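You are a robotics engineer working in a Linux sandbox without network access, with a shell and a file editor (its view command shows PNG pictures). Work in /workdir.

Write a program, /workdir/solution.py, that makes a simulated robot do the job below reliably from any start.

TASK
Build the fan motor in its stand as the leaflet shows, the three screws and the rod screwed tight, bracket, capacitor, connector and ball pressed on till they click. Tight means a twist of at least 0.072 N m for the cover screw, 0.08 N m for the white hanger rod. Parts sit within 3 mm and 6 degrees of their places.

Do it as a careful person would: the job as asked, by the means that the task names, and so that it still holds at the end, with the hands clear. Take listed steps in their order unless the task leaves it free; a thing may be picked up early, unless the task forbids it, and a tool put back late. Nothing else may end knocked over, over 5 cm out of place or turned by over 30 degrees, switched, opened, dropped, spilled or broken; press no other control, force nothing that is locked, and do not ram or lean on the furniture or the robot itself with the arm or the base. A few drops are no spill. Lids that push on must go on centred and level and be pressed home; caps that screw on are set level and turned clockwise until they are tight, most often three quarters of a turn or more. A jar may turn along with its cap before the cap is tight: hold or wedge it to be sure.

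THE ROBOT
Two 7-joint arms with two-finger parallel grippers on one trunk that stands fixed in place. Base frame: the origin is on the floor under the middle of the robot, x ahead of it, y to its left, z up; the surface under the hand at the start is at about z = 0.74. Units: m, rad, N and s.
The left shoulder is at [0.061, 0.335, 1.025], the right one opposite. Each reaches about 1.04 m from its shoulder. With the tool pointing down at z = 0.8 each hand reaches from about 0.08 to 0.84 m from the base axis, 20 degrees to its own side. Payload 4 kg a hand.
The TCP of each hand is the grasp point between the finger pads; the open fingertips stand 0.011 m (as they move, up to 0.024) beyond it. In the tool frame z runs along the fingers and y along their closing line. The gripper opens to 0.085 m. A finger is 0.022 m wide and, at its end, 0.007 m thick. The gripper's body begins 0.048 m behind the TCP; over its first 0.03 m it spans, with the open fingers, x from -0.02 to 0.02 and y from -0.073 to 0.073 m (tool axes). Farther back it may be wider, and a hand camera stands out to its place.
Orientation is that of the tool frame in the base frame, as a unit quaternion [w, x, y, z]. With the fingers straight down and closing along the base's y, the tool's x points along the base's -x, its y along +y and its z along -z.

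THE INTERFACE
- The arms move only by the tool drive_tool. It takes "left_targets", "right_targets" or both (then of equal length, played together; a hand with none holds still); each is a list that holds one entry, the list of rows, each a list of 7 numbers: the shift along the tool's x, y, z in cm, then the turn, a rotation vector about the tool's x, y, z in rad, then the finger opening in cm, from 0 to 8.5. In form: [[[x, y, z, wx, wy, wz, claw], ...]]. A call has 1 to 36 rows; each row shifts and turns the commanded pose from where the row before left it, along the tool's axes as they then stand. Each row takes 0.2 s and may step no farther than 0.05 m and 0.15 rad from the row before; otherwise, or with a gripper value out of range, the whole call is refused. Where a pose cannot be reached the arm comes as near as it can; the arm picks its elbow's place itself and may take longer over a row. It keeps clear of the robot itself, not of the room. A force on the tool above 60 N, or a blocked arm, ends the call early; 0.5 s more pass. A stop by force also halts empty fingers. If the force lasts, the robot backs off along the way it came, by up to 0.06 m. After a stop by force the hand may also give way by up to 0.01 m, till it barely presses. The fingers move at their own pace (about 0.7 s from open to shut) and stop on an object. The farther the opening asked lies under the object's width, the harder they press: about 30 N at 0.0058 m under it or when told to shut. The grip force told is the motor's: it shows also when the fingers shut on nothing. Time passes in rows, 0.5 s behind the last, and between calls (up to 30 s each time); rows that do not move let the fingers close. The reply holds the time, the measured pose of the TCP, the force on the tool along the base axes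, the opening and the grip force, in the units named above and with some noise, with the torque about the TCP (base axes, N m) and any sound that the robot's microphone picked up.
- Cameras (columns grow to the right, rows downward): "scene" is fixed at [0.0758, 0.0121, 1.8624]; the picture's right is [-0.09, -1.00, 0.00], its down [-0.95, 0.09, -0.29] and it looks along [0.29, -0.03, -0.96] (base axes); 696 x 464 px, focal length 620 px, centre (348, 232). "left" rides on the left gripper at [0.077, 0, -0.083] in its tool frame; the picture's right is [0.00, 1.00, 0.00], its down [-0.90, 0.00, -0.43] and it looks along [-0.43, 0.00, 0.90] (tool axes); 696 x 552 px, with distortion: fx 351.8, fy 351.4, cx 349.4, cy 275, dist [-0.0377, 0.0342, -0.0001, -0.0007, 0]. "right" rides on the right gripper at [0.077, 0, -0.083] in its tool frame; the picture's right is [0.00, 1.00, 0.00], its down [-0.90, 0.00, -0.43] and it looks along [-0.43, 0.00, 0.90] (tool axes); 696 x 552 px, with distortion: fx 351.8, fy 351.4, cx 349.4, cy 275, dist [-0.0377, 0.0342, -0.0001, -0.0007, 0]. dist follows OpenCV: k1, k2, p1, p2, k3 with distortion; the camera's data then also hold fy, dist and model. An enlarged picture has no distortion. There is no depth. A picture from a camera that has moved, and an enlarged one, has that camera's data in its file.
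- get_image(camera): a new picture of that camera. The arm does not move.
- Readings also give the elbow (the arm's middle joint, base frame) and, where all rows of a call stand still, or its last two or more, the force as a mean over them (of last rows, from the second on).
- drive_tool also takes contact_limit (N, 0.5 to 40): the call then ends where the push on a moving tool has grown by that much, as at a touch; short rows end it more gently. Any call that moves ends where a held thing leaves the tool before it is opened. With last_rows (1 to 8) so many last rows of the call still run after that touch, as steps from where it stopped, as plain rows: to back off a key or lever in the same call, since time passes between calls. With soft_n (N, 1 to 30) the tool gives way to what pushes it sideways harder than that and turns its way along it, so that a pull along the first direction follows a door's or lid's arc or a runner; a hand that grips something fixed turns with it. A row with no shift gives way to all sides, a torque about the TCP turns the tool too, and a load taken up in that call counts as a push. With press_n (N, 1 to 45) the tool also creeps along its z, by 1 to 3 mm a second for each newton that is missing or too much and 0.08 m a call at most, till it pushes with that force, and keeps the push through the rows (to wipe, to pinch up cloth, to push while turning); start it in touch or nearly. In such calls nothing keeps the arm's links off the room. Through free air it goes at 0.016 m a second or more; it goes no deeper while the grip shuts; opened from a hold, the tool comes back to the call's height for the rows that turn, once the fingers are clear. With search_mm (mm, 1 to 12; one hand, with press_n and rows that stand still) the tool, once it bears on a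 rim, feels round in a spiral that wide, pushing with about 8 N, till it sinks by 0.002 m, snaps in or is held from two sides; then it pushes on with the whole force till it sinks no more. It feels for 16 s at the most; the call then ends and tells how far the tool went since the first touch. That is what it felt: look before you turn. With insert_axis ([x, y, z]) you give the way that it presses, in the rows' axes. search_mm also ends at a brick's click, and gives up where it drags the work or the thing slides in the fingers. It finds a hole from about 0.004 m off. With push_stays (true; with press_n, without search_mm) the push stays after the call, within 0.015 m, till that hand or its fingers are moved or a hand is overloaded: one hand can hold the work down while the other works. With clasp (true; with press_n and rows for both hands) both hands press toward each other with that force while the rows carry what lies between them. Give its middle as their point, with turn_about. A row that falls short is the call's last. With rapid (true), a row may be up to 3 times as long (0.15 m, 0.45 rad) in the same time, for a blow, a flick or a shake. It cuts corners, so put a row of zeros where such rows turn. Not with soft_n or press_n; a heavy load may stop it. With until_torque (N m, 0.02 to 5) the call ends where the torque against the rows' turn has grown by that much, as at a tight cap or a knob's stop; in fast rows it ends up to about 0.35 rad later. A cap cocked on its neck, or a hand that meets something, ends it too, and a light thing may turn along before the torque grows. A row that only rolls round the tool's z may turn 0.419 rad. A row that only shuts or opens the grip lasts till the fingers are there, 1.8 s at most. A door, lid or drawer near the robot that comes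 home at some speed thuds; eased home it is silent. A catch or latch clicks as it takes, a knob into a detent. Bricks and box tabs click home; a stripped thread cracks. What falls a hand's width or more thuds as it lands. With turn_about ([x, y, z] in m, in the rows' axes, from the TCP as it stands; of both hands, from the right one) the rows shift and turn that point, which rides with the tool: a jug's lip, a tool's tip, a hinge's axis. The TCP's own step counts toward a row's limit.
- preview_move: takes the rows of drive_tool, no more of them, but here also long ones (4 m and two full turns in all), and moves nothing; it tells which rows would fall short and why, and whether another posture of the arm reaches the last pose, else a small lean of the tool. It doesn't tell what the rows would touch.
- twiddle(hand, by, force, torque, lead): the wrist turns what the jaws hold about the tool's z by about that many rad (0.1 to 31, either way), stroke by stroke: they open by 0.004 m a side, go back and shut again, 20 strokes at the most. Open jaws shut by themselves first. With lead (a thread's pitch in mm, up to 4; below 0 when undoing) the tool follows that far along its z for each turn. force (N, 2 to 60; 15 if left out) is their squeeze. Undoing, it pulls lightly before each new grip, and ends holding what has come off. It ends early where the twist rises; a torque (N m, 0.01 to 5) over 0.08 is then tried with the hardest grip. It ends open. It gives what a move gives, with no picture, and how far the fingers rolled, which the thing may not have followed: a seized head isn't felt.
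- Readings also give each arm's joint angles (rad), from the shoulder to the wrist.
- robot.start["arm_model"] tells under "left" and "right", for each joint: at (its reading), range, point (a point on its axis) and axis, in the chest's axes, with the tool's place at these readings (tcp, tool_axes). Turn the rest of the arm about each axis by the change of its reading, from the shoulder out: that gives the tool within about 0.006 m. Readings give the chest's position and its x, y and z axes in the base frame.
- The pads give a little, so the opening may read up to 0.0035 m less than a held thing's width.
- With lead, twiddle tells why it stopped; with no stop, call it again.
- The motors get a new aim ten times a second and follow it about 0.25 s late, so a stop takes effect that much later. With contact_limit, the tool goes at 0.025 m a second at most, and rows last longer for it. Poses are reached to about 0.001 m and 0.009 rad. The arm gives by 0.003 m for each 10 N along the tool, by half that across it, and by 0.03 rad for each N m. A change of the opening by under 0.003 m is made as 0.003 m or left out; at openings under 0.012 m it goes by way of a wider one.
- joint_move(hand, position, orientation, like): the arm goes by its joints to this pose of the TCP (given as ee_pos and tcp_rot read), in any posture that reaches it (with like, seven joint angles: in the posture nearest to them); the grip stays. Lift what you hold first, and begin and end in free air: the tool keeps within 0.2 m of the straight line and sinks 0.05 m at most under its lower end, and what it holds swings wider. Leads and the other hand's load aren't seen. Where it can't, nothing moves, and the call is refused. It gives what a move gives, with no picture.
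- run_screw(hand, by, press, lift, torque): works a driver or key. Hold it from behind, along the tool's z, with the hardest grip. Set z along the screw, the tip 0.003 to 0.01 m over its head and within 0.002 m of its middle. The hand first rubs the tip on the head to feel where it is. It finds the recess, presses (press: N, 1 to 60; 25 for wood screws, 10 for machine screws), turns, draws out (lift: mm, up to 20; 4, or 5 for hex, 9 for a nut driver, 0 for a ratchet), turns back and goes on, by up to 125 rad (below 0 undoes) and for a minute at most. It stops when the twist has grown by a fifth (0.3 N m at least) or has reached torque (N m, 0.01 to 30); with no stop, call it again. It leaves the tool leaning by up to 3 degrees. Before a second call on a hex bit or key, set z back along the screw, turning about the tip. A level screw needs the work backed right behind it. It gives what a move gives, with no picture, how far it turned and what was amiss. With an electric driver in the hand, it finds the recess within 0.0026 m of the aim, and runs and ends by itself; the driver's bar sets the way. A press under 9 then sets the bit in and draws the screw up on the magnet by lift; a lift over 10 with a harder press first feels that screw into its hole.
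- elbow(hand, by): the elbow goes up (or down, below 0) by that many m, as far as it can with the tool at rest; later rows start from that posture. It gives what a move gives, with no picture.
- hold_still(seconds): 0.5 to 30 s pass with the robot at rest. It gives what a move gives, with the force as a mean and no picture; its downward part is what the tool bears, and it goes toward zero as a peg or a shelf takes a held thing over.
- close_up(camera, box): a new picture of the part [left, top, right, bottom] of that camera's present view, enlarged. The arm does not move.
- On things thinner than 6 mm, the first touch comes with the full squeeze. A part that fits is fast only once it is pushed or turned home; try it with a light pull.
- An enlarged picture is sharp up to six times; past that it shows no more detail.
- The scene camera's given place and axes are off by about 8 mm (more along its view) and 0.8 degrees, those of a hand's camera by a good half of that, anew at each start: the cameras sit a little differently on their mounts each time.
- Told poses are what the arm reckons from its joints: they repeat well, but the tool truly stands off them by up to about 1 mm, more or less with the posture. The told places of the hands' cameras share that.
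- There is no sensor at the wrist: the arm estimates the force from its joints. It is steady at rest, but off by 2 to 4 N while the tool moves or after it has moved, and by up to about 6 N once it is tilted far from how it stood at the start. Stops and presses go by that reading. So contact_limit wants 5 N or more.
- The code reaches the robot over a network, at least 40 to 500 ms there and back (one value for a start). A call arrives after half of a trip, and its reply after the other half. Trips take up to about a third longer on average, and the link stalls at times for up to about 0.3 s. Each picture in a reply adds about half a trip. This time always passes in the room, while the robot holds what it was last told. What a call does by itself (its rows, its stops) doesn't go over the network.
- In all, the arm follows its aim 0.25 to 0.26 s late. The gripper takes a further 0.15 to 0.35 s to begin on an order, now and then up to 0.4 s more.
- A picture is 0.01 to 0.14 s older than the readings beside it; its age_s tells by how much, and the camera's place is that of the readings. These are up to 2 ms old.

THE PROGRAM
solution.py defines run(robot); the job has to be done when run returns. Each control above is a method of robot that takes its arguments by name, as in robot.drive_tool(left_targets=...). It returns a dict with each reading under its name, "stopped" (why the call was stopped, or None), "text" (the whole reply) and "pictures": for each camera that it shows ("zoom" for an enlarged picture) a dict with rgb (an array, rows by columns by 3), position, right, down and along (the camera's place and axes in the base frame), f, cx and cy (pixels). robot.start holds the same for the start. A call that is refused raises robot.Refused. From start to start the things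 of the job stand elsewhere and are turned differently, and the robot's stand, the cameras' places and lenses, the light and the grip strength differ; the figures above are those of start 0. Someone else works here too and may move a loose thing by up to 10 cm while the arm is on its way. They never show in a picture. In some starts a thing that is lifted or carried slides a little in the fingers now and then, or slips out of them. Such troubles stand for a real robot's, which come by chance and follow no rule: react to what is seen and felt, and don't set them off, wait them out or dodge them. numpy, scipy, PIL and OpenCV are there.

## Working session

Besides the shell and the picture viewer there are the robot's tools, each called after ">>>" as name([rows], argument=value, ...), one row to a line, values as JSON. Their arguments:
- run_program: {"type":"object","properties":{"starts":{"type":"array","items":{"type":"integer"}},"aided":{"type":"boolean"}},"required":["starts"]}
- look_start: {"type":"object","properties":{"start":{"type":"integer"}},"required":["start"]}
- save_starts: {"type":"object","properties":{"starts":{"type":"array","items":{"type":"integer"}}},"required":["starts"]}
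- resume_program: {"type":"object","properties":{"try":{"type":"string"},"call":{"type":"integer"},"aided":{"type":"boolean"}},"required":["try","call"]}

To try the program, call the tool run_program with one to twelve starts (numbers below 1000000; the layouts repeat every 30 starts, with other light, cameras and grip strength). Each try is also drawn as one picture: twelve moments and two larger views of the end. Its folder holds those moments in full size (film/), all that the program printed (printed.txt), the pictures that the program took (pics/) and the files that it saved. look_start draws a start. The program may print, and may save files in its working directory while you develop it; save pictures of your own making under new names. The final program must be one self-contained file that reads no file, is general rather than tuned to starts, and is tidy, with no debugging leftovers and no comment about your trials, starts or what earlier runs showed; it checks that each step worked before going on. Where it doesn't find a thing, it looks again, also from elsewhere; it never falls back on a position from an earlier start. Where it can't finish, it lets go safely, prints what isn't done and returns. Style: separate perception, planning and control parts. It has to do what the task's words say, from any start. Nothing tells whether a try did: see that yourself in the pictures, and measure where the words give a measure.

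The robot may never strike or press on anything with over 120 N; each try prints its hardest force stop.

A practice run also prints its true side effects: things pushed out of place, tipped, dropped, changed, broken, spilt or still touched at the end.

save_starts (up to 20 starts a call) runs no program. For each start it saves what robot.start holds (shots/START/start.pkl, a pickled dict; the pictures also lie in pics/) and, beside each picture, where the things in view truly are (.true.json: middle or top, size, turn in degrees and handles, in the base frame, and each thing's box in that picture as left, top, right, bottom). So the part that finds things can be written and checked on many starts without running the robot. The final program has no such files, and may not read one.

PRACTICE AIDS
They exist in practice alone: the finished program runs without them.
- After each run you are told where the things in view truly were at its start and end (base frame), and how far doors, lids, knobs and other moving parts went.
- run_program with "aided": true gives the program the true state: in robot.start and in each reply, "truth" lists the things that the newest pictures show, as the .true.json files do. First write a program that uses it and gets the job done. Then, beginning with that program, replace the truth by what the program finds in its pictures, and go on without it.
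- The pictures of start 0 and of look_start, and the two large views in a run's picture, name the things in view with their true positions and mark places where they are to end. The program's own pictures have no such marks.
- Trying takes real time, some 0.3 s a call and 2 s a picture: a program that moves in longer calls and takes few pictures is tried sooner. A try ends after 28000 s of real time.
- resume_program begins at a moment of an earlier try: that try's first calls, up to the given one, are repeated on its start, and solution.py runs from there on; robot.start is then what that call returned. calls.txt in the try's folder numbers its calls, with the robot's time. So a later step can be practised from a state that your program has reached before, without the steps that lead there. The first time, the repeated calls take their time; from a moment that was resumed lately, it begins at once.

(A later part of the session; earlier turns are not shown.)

```bash
cd /workdir && wc -l src/*.py && cat src/a_math.py src/b_solids.py src/c_parts.py
```

```text
   123 src/a_math.py
   212 src/b_solids.py
   172 src/c_parts.py
   491 src/d_perception.py
   617 src/e_planning.py
   195 src/f_control.py
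   700 src/g_job.py
  2510 total
import contextlib
import copy
import functools
import itertools
from collections import namedtuple

import cv2
import numpy as np
from scipy import ndimage
from scipy.optimize import least_squares
from scipy.spatial.transform import Rotation

MM = 0.001
DEG = np.pi / 180
X, Y, Z = np.eye(3)


# ======================================================================================
# Geometry
# ======================================================================================

def length(v):
    return np.sqrt(np.einsum('...i,...i', v, v))


def largest(v):
    return np.maximum(np.maximum(v[..., 0], v[..., 1]), v[..., 2])


def unit(v):
    return v / np.maximum(length(v), 1e-12)[..., None]


def turn(vector):
    """Rotation matrix of a rotation vector."""
    return cv2.Rodrigues(np.asarray(vector, float))[0]


def turn_vector(matrix):
    return Rotation.from_matrix(matrix).as_rotvec()


def orthonormal(matrix):
    left, _, right = np.linalg.svd(matrix)
    return left @ right


def wrap(angle, period=2 * np.pi):
    return (angle + period / 2) % period - period / 2


def heading(angle):
    return np.array([np.cos(angle), np.sin(angle), 0.0])


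def bearing_of(v):
    return np.arctan2(v[1], v[0])


def angle_between(a, b):
    return np.arccos(np.clip(unit(a) @ unit(b), -1, 1))


def swing(a, b):
    """The smallest rotation that takes direction a to direction b."""
    axis = np.cross(a, b)
    if length(axis) < 1e-9:
        axis = np.cross(a, X if abs(a[0]) < 0.9 else Y)
    return turn(unit(axis) * angle_between(a, b))


class Pose:
    """A rigid transform."""

    def __init__(self, p=(0, 0, 0), R=None):
        self.p = np.array(p, float)
        self.R = np.eye(3) if R is None else np.array(R, float)

    def __matmul__(self, other):
        if isinstance(other, Pose):
            return Pose(self.p + self.R @ other.p, self.R @ other.R)
        return np.asarray(other) @ self.R.T + self.p

    def inv(self):
        return Pose(-self.R.T @ self.p, self.R.T)

    def shifted(self, step):
        return Pose(self.p + step, self.R)

    def turned(self, R, about):
        return Pose(about + R @ (self.p - about), R @ self.R)

    @property
    def axis(self):
        return self.R[:, 2]

    @property
    def tilt(self):
        return angle_between(self.axis, Z)

    @property
    def yaw(self):
        return bearing_of((swing(self.axis, Z) @ self.R)[:, 0])


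def upright(p, yaw=0.0):
    return Pose(p, turn(Z * yaw))


def pointing_down(p, bearing):
    """Tool pose with the fingers straight down and the camera on the side of the bearing."""
    return Pose(p, turn(Z * bearing) @ np.diag([1.0, -1.0, -1.0]))


def leaning(tool, towards, angle, about):
    """The tool leant over about a point, so that its wrist comes towards a bearing."""
    return tool.turned(turn(heading(towards + np.pi / 2) * angle), about)


def lean_and_bearing(tool):
    """Splits a tool's orientation into its lean from straight down and its bearing."""
    lean = swing(-Z, tool.axis)
    return turn_vector(lean), bearing_of((lean.T @ tool.R)[:, 0])


# ======================================================================================
# Shapes: solids to keep clear of, edges and colours to look for (figures in mm)
# ======================================================================================

class Turned:
    """A solid of revolution about its z axis, given by its outline as (radius, height)."""

    CELL = 0.25 * MM
    STRIDES = (np.cumsum(np.minimum(0.3 * 1.35 ** np.arange(45), 6)) + 0.5) * MM

    def __init__(self, *outline, spacing=5):
        outline = np.array(outline, float) * MM
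        self.low, self.high = np.array([0, outline[:, 1].min() - 2 * MM]), outline.max(0)
        cells = (outline - self.low) / self.CELL
        inside = np.zeros(cells.max(0).astype(int)[::-1] + 9, np.uint8)
        cv2.fillPoly(inside, [np.round(cells).astype(np.int32)], 1)
        self.table = (ndimage.distance_transform_edt(1 - inside) - ndimage.distance_transform_edt(inside)).T
        self.table = (self.table + inside.T) * self.CELL
        self.skin = np.vstack([ring_points(r, z, spacing * MM) for r, z in along(outline, spacing * MM)])
        self.box = Block(*np.array([[-self.high[0], self.high[0]]] * 2 + [[self.low[1], self.high[1]]]) / MM, spacing=500)

    def distance(self, points):
        cells = np.stack([np.hypot(points[..., 0], points[..., 1]), points[..., 2] - self.low[1]], -1) / self.CELL
        near = np.clip(np.round(cells), 0, np.array(self.table.shape) - 1).astype(int)
        beyond = np.maximum(np.abs(cells - near) - 0.5, 0) * self.CELL
        here = self.table[near[..., 0], near[..., 1]]
        return np.where(here > 0, np.hypot(here, length(beyond)), here)

    def crossed(self, starts, directions, ends):
        """Which of the rays pass through it before they end."""
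        enters, leaves = self.box.passage(starts, directions)
        ray, stride = np.nonzero((self.STRIDES > enters[:, None]) & (self.STRIDES < np.minimum(leaves, ends)[:, None]))
        inside = self.distance(starts[ray] + directions[ray] * self.STRIDES[stride, None]) < -0.2 * MM
        return np.bincount(ray[inside], minlength=len(starts)) > 0


class Block:
    """A box, given by its spans along x, y and z."""

    def __init__(self, *spans, at=Pose(), spacing=5):
        spans = np.sort(np.array(spans, float)) * MM
        self.inverse, self.half = at.inv().shifted(-spans.mean(1)), np.ptp(spans, axis=1) / 2
        counts = np.ceil(2 * self.half / (spacing * MM)).astype(int) + 1
        cells = np.stack(np.meshgrid(*(np.linspace(-1, 1, n) for n in counts)), -1).reshape(-1, 3)
        self.skin = at @ (spans.mean(1) + self.half * cells[np.abs(cells).max(1) == 1])

    def distance(self, points):
        out = np.abs(self.inverse @ points) - self.half
        return length(np.maximum(out, 0)) + np.minimum(largest(out), 0)

    def passage(self, starts, directions, inset=0.0):
        """How far along each ray it enters and leaves."""
        pace = 1 / (directions @ self.inverse.R.T + 1e-12)
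        middle, half = -(self.inverse @ starts) * pace, (self.half - inset) * np.abs(pace)
        return largest(middle - half), -largest(-middle - half)

    def crossed(self, starts, directions, ends):
        enters, leaves = self.passage(starts, directions, 0.45 * MM)
        return np.maximum(enters, 0.8 * MM) < np.minimum(leaves, ends)


def tube(bore, radius, bottom, top):
    return Turned((bore, bottom), (radius, bottom), (radius, top), (bore, top))


def along(corners, spacing):
    """Points along a polyline."""
    return np.vstack([np.linspace(a, b, int(length(b - a) / spacing) + 2)
                      for a, b in zip(corners[:-1], corners[1:])])


def ring_points(radius, height, spacing):
    count = int(max(8, 2 * np.pi * radius / spacing))
    angles = (np.arange(count) + 0.5) * 2 * np.pi / count
    return np.c_[radius * np.cos(angles), radius * np.sin(angles), np.full(count, height)]


def circle(radius, height, x=0, y=0):
    """An edge, as rows of point and direction."""
    points = ring_points(radius * MM, height * MM, np.sqrt(radius) * 0.4 * MM)
    return np.c_[points + np.array([x, y, 0]) * MM, unit(np.cross(Z, points))]


def segment(start, end):
    start, end = np.array(start) * MM, np.array(end) * MM
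    points = np.linspace(start, end, int(2.5 * np.sqrt(length(end - start) / MM)) + 2)[1:-1]
    return np.c_[points, np.tile(unit(end - start), (len(points), 1))]


def frame(xs, ys, height):
    corners = [(xs[0], ys[0], height), (xs[1], ys[0], height), (xs[1], ys[1], height), (xs[0], ys[1], height)]
    return np.vstack([segment(corners[k - 1], corners[k]) for k in range(4)])


def box_edges(half_x, half_y, bottom, top):
    posts = [segment((i * half_x, j * half_y, bottom), (i * half_x, j * half_y, top)) for i in (-1, 1) for j in (-1, 1)]
    return np.vstack([frame((-half_x, half_x), (-half_y, half_y), z) for z in (bottom, top)] + posts)


def thrice(edges):
    """Edges repeated at the three ears."""
    return np.vstack([(edges.reshape(-1, 3) @ turn(Z * angle).T).reshape(-1, 6) for angle in EAR_ANGLES])


def band(height, *radii):
    return np.vstack([ring_points(r * MM, height * MM, r * MM * 0.4) for r in radii])


def spots(xs, ys, zs):
    return np.array(list(itertools.product(xs, ys, zs)), float) * MM


class Shape:
    """What a thing is like. Paints are (colour, whether it shows, where), from above and from below; limbs are
    the round walls (radius, height, radius, height) whose outline depends on where they are seen from."""

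    def __init__(self, name, solids, edges=(), limbs=(), paints=(), underside=(), turns=0, lies=(Pose(),), leans=0,
                 cues=(1, 0.5)):
        self.name, self.solids, self.limbs, self.paints, self.underside = name, solids, limbs, paints, underside
        self.edges = np.vstack([np.zeros((0, 6)), *edges])
        self.turns = turns      # how often it looks the same in a full turn; 0 for a round thing
        self.lies = lies        # how it may rest on a level top at height 0
        self.leans = leans * DEG    # how it typically leans when it has not come to rest flat
        self.cues = cues        # how much its edges and its paints count in telling it
        self.skin = np.vstack([solid.skin for solid in solids])
        self.middle = np.array([0, 0, (self.skin[:, 2].min() + self.skin[:, 2].max()) / 2])
        self.size = length(self.skin - self.middle).max()

    def distance(self, points):
        return np.min([solid.distance(points) for solid in self.solids], axis=0)

    def hides(self, points, eye):
        """Which of the points this shape hides from the eye."""
        directions, ends = unit(eye - points), length(eye - points) - 40 * MM
        if not np.any(length(np.cross(self.middle - points, directions)) < self.size):
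            return np.zeros(len(points), bool)
        return np.any([solid.crossed(points, directions, ends) for solid in self.solids], axis=0)

    def coat(self, pose):
        """The paints by which it is known in a pose. A thing that has fallen over shows its first colour along
        its axis, or beside the print on a flat face, and none of that round its outline."""
        if len(self.lies) == 1 or pose.tilt < 1:
            return self.paints
        if self.underside and pose.tilt > np.pi - 1:
            return self.underside
        side, top = unit(np.cross(pose.R[2], Z)), 2 * self.middle[2]
        heights = np.linspace(0.1, 0.9, 6) * top
        halves = np.outer([np.abs(self.skin[np.abs(self.skin[:, 2] - z) < 3 * MM] @ side).max() for z in heights], side)
        axis, colour, spread = np.outer(heights, Z), self.paints[0][0], 0.86 if self.turns else 0.4
        return [(colour, True, np.vstack([axis - spread * halves, axis + spread * halves])),
                (colour, False, np.vstack([axis + k * (halves + 3 * MM * side) for k in (-1, 1)])),
                (colour, False, np.array([-4 * MM * Z, (top + 4 * MM) * Z]))]

    def detail(self, point, radius):
        """The same shape with only the edges near a point."""
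        shape = copy.copy(self)
        shape.edges, shape.limbs = self.edges[length(self.edges[:, :3] - point) < radius], ()
        return shape

    def outline(self, eye):
        """The edges that can be seen from the eye."""
        edges = [self.edges]
        for r0, z0, r1, z1 in self.limbs:
            facing = (r0 * MM + (r1 - r0) / (z1 - z0) * (eye[2] - z0 * MM)) / max(np.hypot(*eye[:2]), MM)
            if abs(facing) < 0.8:
                for angle in bearing_of(eye) + np.arccos(facing) * np.array([-1, 1]):
                    edges.append(segment(heading(angle) * r0 + Z * z0, heading(angle) * r1 + Z * z1))
        edges = np.vstack(edges)
        end_on = np.abs(np.sum(unit(eye - edges[:, :3]) * edges[:, 3:], axis=1)) > 0.96
        return edges[~end_on & ~self.hides(edges[:, :3], eye)]


UPRIGHT, FALLEN, OVERTURNED = 'upright', 'fallen', 'overturned'


class Thing:
    """A shape at a place."""

    def __init__(self, shape, pose, quality=1.0):
        self.shape, self.pose, self.quality = shape, pose, quality
        self.middle = pose @ shape.middle

    def skin(self):
        return self.pose @ self.shape.skin

    def distance(self, points):
        return self.shape.distance(self.pose.inv() @ points)

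    def hides(self, points, eye):
        inverse = self.pose.inv()
        return self.shape.hides(inverse @ points, inverse @ eye)

    def lie(self):
        """The way to rest that it is nearest to."""
        if self.shape.turns:
            return max(self.shape.lies, key=lambda lie: lie.R[2] @ self.pose.R[2])
        return min(self.shape.lies, key=lambda lie: abs(lie.tilt - self.pose.tilt))

    @property
    def stance(self):
        return (UPRIGHT, FALLEN, OVERTURNED)[round(self.lie.tilt / (np.pi / 2))]

    @property
    def footing(self):
        """The frame in which it rests in that way: on the floor, if it does not lean."""
        up = self.pose.R[2]
        spin = 0 if self.shape.turns or self.stance != FALLEN else bearing_of(up) - bearing_of(self.lie.R[2])
        return self.pose @ upright((0, 0, 0), spin) @ self.lie.inv()


EAR_ANGLES = np.array([0, 120, 240]) * DEG
EAR_RADIUS, EAR_WIDTH = 78 * MM, 16 * MM
BENCH_TOP = 0.74            # roughly; the stand is felt for the true heights
PLATE_HEIGHT, BOARD_HEIGHT, RIM_HEIGHT = 12 * MM, 8 * MM, 41 * MM


def ears(bottom, top):
    return [Block((66, 86.4), (-8, 8), (bottom, top), at=upright((0, 0, 0), angle)) for angle in EAR_ANGLES]


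def ear_edges(hole, height):
    sides = [segment((68, y, height), (82, y, height)) for y in (-8, 8)]
    return thrice(np.vstack([circle(hole, height, x=78)] + sides))


def lying(axis, angle, height, middle):
    """A way to rest: turned over about an axis, with its middle (mm up its own z) at that height."""
    R = turn(axis * angle * DEG)
    return Pose((height * Z - R @ Z * middle) * MM, R)


def pocket(near, far, half):
    walls = [((-half - 2, half + 2), (y, y + 2 * np.sign(y - other))) for y, other in ((near, far), (far, near))]
    walls += [((x, x + 2 * np.sign(x)), (near, far)) for x in (-half, half)]
    return [Block(xs, ys, (0, 9)) for xs, ys in walls]


LOWER_COVER = Shape(
    'lower cover',
    [Turned((0, -29), (68, -29), (68, 0), (63.1, 0), (63.1, -7), (55, -7), (44, -24), (22, -24), (22, -16),
            (18.7, -16), (18.7, -24), (0, -24)), Block((-95, 95), (-95, 95), (-41, -29))] + ears(-29, 0),
    edges=[circle(68, 0), circle(63.1, 0), ear_edges(2.06, 0)],
    paints=[('light', True, band(0, 65.5)), ('light', True, band(-24, 10, 33)), ('light', False, band(-29, 92))],
    turns=3, lies=[Pose(Z * RIM_HEIGHT)])

BEARING = Shape(
    'bearing', [tube(7.5, 17.5, 0, 11)],
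    edges=[circle(14.85, 11), circle(10.3, 11)],
    paints=[('blue', True, band(11, 12.7)), ('blue', False, band(11, 5, 20))], leans=20)

RING = Shape(
    'rotor ring', [tube(51, 62, 0, 14)],
    edges=[circle(61.5, 13.8), circle(51.1, 13.8)],
    paints=[('pale', True, band(14, 56.5)), ('pale', False, band(14, 25, 42))])

STATOR = Shape(
    'stator', [Turned((0, 0), (7.4, 0), (7.4, 8), (50, 8), (50, 26.4), (45, 30), (10, 30), (10, 33), (7.4, 33),
                      (7.4, 101), (6, 104), (0, 104))],
    edges=[circle(49.7, 26.4), circle(18, 30.4), circle(6, 104)], limbs=[(7.4, 36, 7.4, 100)],
    paints=[('copper', True, band(29, 24, 39)), ('copper', False, band(29, 14, 58)), ('pale', True, band(30, 14))],
    leans=29)

SPACER = Shape(
    'spacer', [tube(7.5, 10.8, 0, 10)],
    edges=[circle(10.55, 9.8), circle(7.75, 9.8), circle(10.7, 0.4)], limbs=[(10.75, 0.5, 10.75, 9.5)],
    paints=[('brass', True, band(10, 9.2)), ('brass', False, band(5, 17))],
    lies=[Pose(), lying(Y, 90, 10.8, 5)], leans=30)

UPPER_COVER = Shape(
    'upper cover', [Turned((11.3, 0), (67.7, 0), (67.7, 10.2), (62, 13.5), (46, 19.6), (22.5, 24), (22.5, 36.6),
                           (11.3, 36.6))] + ears(0, 10.3),
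    edges=[circle(67.45, 10.2), circle(45.8, 19.6), circle(39.8, 20.6), circle(11.3, 36.6), ear_edges(2.7, 10.3)],
    paints=[('pale', True, band(16, 55, 32)), ('brass', True, band(20, 43)), ('pale', False, band(10, 80))],
    turns=3)

SCREW = Shape(
    'screw', [Turned((0, 0), (1.9, 0), (2.3, 0.6), (2.3, 15), (4.4, 15), (4.4, 18.2), (3.6, 20), (0, 20))],
    edges=[circle(4.35, 15), circle(3.6, 20), circle(1.9, 0)], limbs=[(2.3, 1, 2.3, 15), (4.35, 15, 4.35, 18.4)],
    paints=[('steel', True, spots([0], [0], [2, 5, 8, 11, 14])), ('steel', True, band(17.5, 1.5)),
            ('steel', False, band(8, 8))],
    lies=[lying(Y, 81, 3.3, 10), Pose()], cues=(0.35, 2.5))

COLLAR = Shape(
    'collar', [tube(7.8, 10.8, 0, 18)],
    edges=[circle(10.65, 17.8), circle(8.1, 17.8), circle(10.7, 0.4)], limbs=[(10.75, 0.5, 10.75, 17.5)],
    paints=[('black', True, band(18, 9.2)), ('black', False, band(9, 19))],
    lies=[Pose(), lying(Y, 90, 10.8, 9)])

BRACKET = Shape(
    'bracket', [Block((-20, 20), (-38, 38), (0, 3)), tube(7.5, 11, 0, 14)] + pocket(17, 35, 17.6)
    + pocket(-17.5, -35, 14.6),
    edges=[circle(10.8, 14), circle(8.05, 14), frame((-19.7, 19.7), (-38, 38), 3.4), frame((-17.6, 17.6), (17, 35), 9),
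           frame((-14.6, 14.6), (-35, -17.5), 9), frame((-19.7, 19.7), (-38, 38), 0), circle(7.8, 0)],
    paints=[('lime', True, spots([-15, 15], [-10, 0, 10], [3])), ('lime', True, spots([-8, 8], [-26, 26], [3])),
            ('lime', False, band(3, 48))],
    underside=[('lime', True, spots([-15, 15], [-32, -16, 0, 16, 32], [0])), ('lime', False, band(0, 48))],
    turns=1, lies=[Pose(), lying(X, 180, 7, 7)], leans=12)

CAPACITOR = Shape(
    'capacitor', [Block((-17, 17), (-8, 8), (0, 26))],
    edges=[box_edges(16.8, 7.8, 0.3, 25.6)],
    paints=[('black', True, spots([-14, -7, 0, 7, 14], [-5, 5], [26])), ('black', False, spots([-25], [0], [8, 13, 18])),
            ('black', False, spots([25], [0], [8, 13, 18]))],
    turns=2, lies=[Pose(), lying(X, 90, 8, 13)], leans=20)

CONNECTOR = Shape(
    'connector', [Block((-14, 14), (-8, 8), (0, 18))],
    edges=[box_edges(13.8, 7.8, 0.3, 17.6)] + [circle(2.2, 18, x, y) for x in (-9, 0, 9) for y in (-4, 4)],
    paints=[('blue', True, spots([-12.5, -4.5, 4.5, 12.5], [-5, 0, 5], [18])), ('blue', False, band(9, 24))],
    underside=[('blue', True, spots([x], [-4, 4], [0])) for x in (-9, 9)] + [('blue', False, band(9, 24))],
    turns=2, lies=[Pose(), lying(X, 90, 8, 9), lying(X, 180, 9, 9)])

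ROD = Shape(
    'rod', [Turned((7.5, 0), (14, 0), (14, 30), (10.9, 30), (10.9, 100), (9, 100), (9, 117), (7.9, 118), (0, 118),
                   (0, 25), (7.5, 25))],
    edges=[circle(7.9, 118), circle(10.9, 100), circle(14, 30), circle(14, 0)],
    limbs=[(10.9, 30, 10.9, 100), (14, 0, 14, 30)],
    paints=[('grey', True, band(height, radius)) for height, radius in ((118, 5), (60, 8), (10, 11))]
    + [('grey', False, np.vstack([band(118, 22), band(0, 28)]))],
    lies=[Pose(), lying(Y, 92.5, 12.7, 59)])

BELL = Shape(
    'bell', [Turned((53, 0), (55, 0), (55, 8), (48.9, 43.6), (40, 52), (16, 56), (16, 70), (11.1, 70), (11.1, 52),
                    (46, 43))],
    edges=[circle(15.9, 70), circle(11.25, 70), circle(55, 0.5)], limbs=[(55, 8, 48.9, 43.6)],
    paints=[('pale', True, band(52, 25, 40)), ('pale', False, band(0, 75)), ('pale', False, band(70, 6))])

BALL = Shape(
    'ball', [Turned((9.2, 0), (17, 0), (23.4, 12), (23.4, 22), (9.2, 22))],
    edges=[circle(23.4, 22), circle(23.4, 12), circle(9.2, 22), circle(9.2, 0)],
    paints=[('black', True, band(22, 13, 20)), ('black', False, band(15, 32))],
    underside=[('black', True, np.vstack([band(0, 13), band(6, 20)])), ('black', False, band(15, 32))],
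    lies=[Pose(), lying(X, 180, 11, 11)])

STRIP = Shape(
    'screw strip', [Block((-12, 12), (-50, 50), (0, 7))],
    edges=[frame((-12, 12), (-50, 50), 7)] + [circle(2.8, 7, y=y) for y in (-35, 0, 35)],
    paints=[('brown', True, spots([-7, 7], ys, [7])) for ys in ([-47, -42], [42, 47])]
    + [('brown', False, spots([-20, 20], [-30, 0, 30], [0]))],
    turns=2)

DRIVER = Shape(
    'screwdriver', [Turned((0, -108), (3.5, -106), (3.5, 0), (12.5, 3), (12, 24), (16.3, 55), (17, 92), (10, 102), (0, 103)),
                    Block((2, 21), (-21, 21), (-76, -67)), Block((2, 21), (-21, 21), (50, 75))],
    edges=[circle(12, 24), circle(17, 80)], limbs=[(2.7, -90, 2.7, 0), (12.5, 4, 12, 24), (12, 24, 16.3, 55), (16.3, 55, 17, 90)],
    paints=[('brass', True, spots([0], [-5, 5], [8, 16, 96])), ('black', True, spots([0], [-7, 7], [40, 55, 70]))],
    lies=[lying(Y, 88, 20, 0)])

# Where the bench's top lies from the motor. The leaflet stands at its back, and a wall runs along its right end.
BENCH_MIDDLE, BENCH_HALF = np.array([0.04, 0, 0]), np.array([0.255, 0.63, 0])
LEAFLET_PLACE, WALL_DISTANCE = Pose([0.195, 0.078, -RIM_HEIGHT]), 0.637
LEAFLET = Shape('leaflet', [Block((0, 60), (-215, 215), (0, 300), at=Pose(R=turn(Y * 25 * DEG)), spacing=20)])

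FULL_OPENING = 85 * MM
CAMERA_ON_TOOL = Pose([0.077, 0, -0.083], np.array([[0, 1, 0], [-0.9028, 0, -0.43], [-0.43, 0, 0.9028]]).T)
WRIST = Turned((0, -360), (48, -360), (48, -76), (0, -76), spacing=25)
FOREARM = Shape('forearm', [Turned((0, -60), (70, -60), (70, 314), (0, 314), spacing=30)])
HAND_CAMERA = Block((30, 105), (-25, 25), (-125, -68), spacing=14)


def finger_length(opening):
    """How far the fingertips stand beyond the TCP."""
    return np.interp(opening / MM, [0, 14, 20, 30, 40, 55, 70, 85], [23.8, 24.1, 24, 23.4, 22.4, 19.9, 16.1, 11]) * MM


@functools.lru_cache(None)
def gripper_shape(opening_mm):
    half, tip = opening_mm / 2, finger_length(opening_mm * MM) / MM
    span = max(64, half + 31)
    solids = [WRIST, HAND_CAMERA, Block((-20, 20), (-span, span), (-76, -48), spacing=14)]
    for side in (-1, 1):
        solids += [Block((-11, 11), (side * half, side * (half + 7.5)), (tip - 9, tip), spacing=3),
                   Block((-11, 11), (side * half, side * (half + 14.5)), (tip - 35, tip - 9), spacing=5.5),
                   Block((-20, 20), (side * (half + 6), side * (half + 31)), (tip - 58, tip - 35), spacing=10),
                   Block((-20, 20), (side * (half + 6), side * span), (-48, tip - 58), spacing=14)]
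    return Shape('gripper', solids)


def gripper(tool, opening):
    return Thing(gripper_shape(round(opening / MM)), tool)
```

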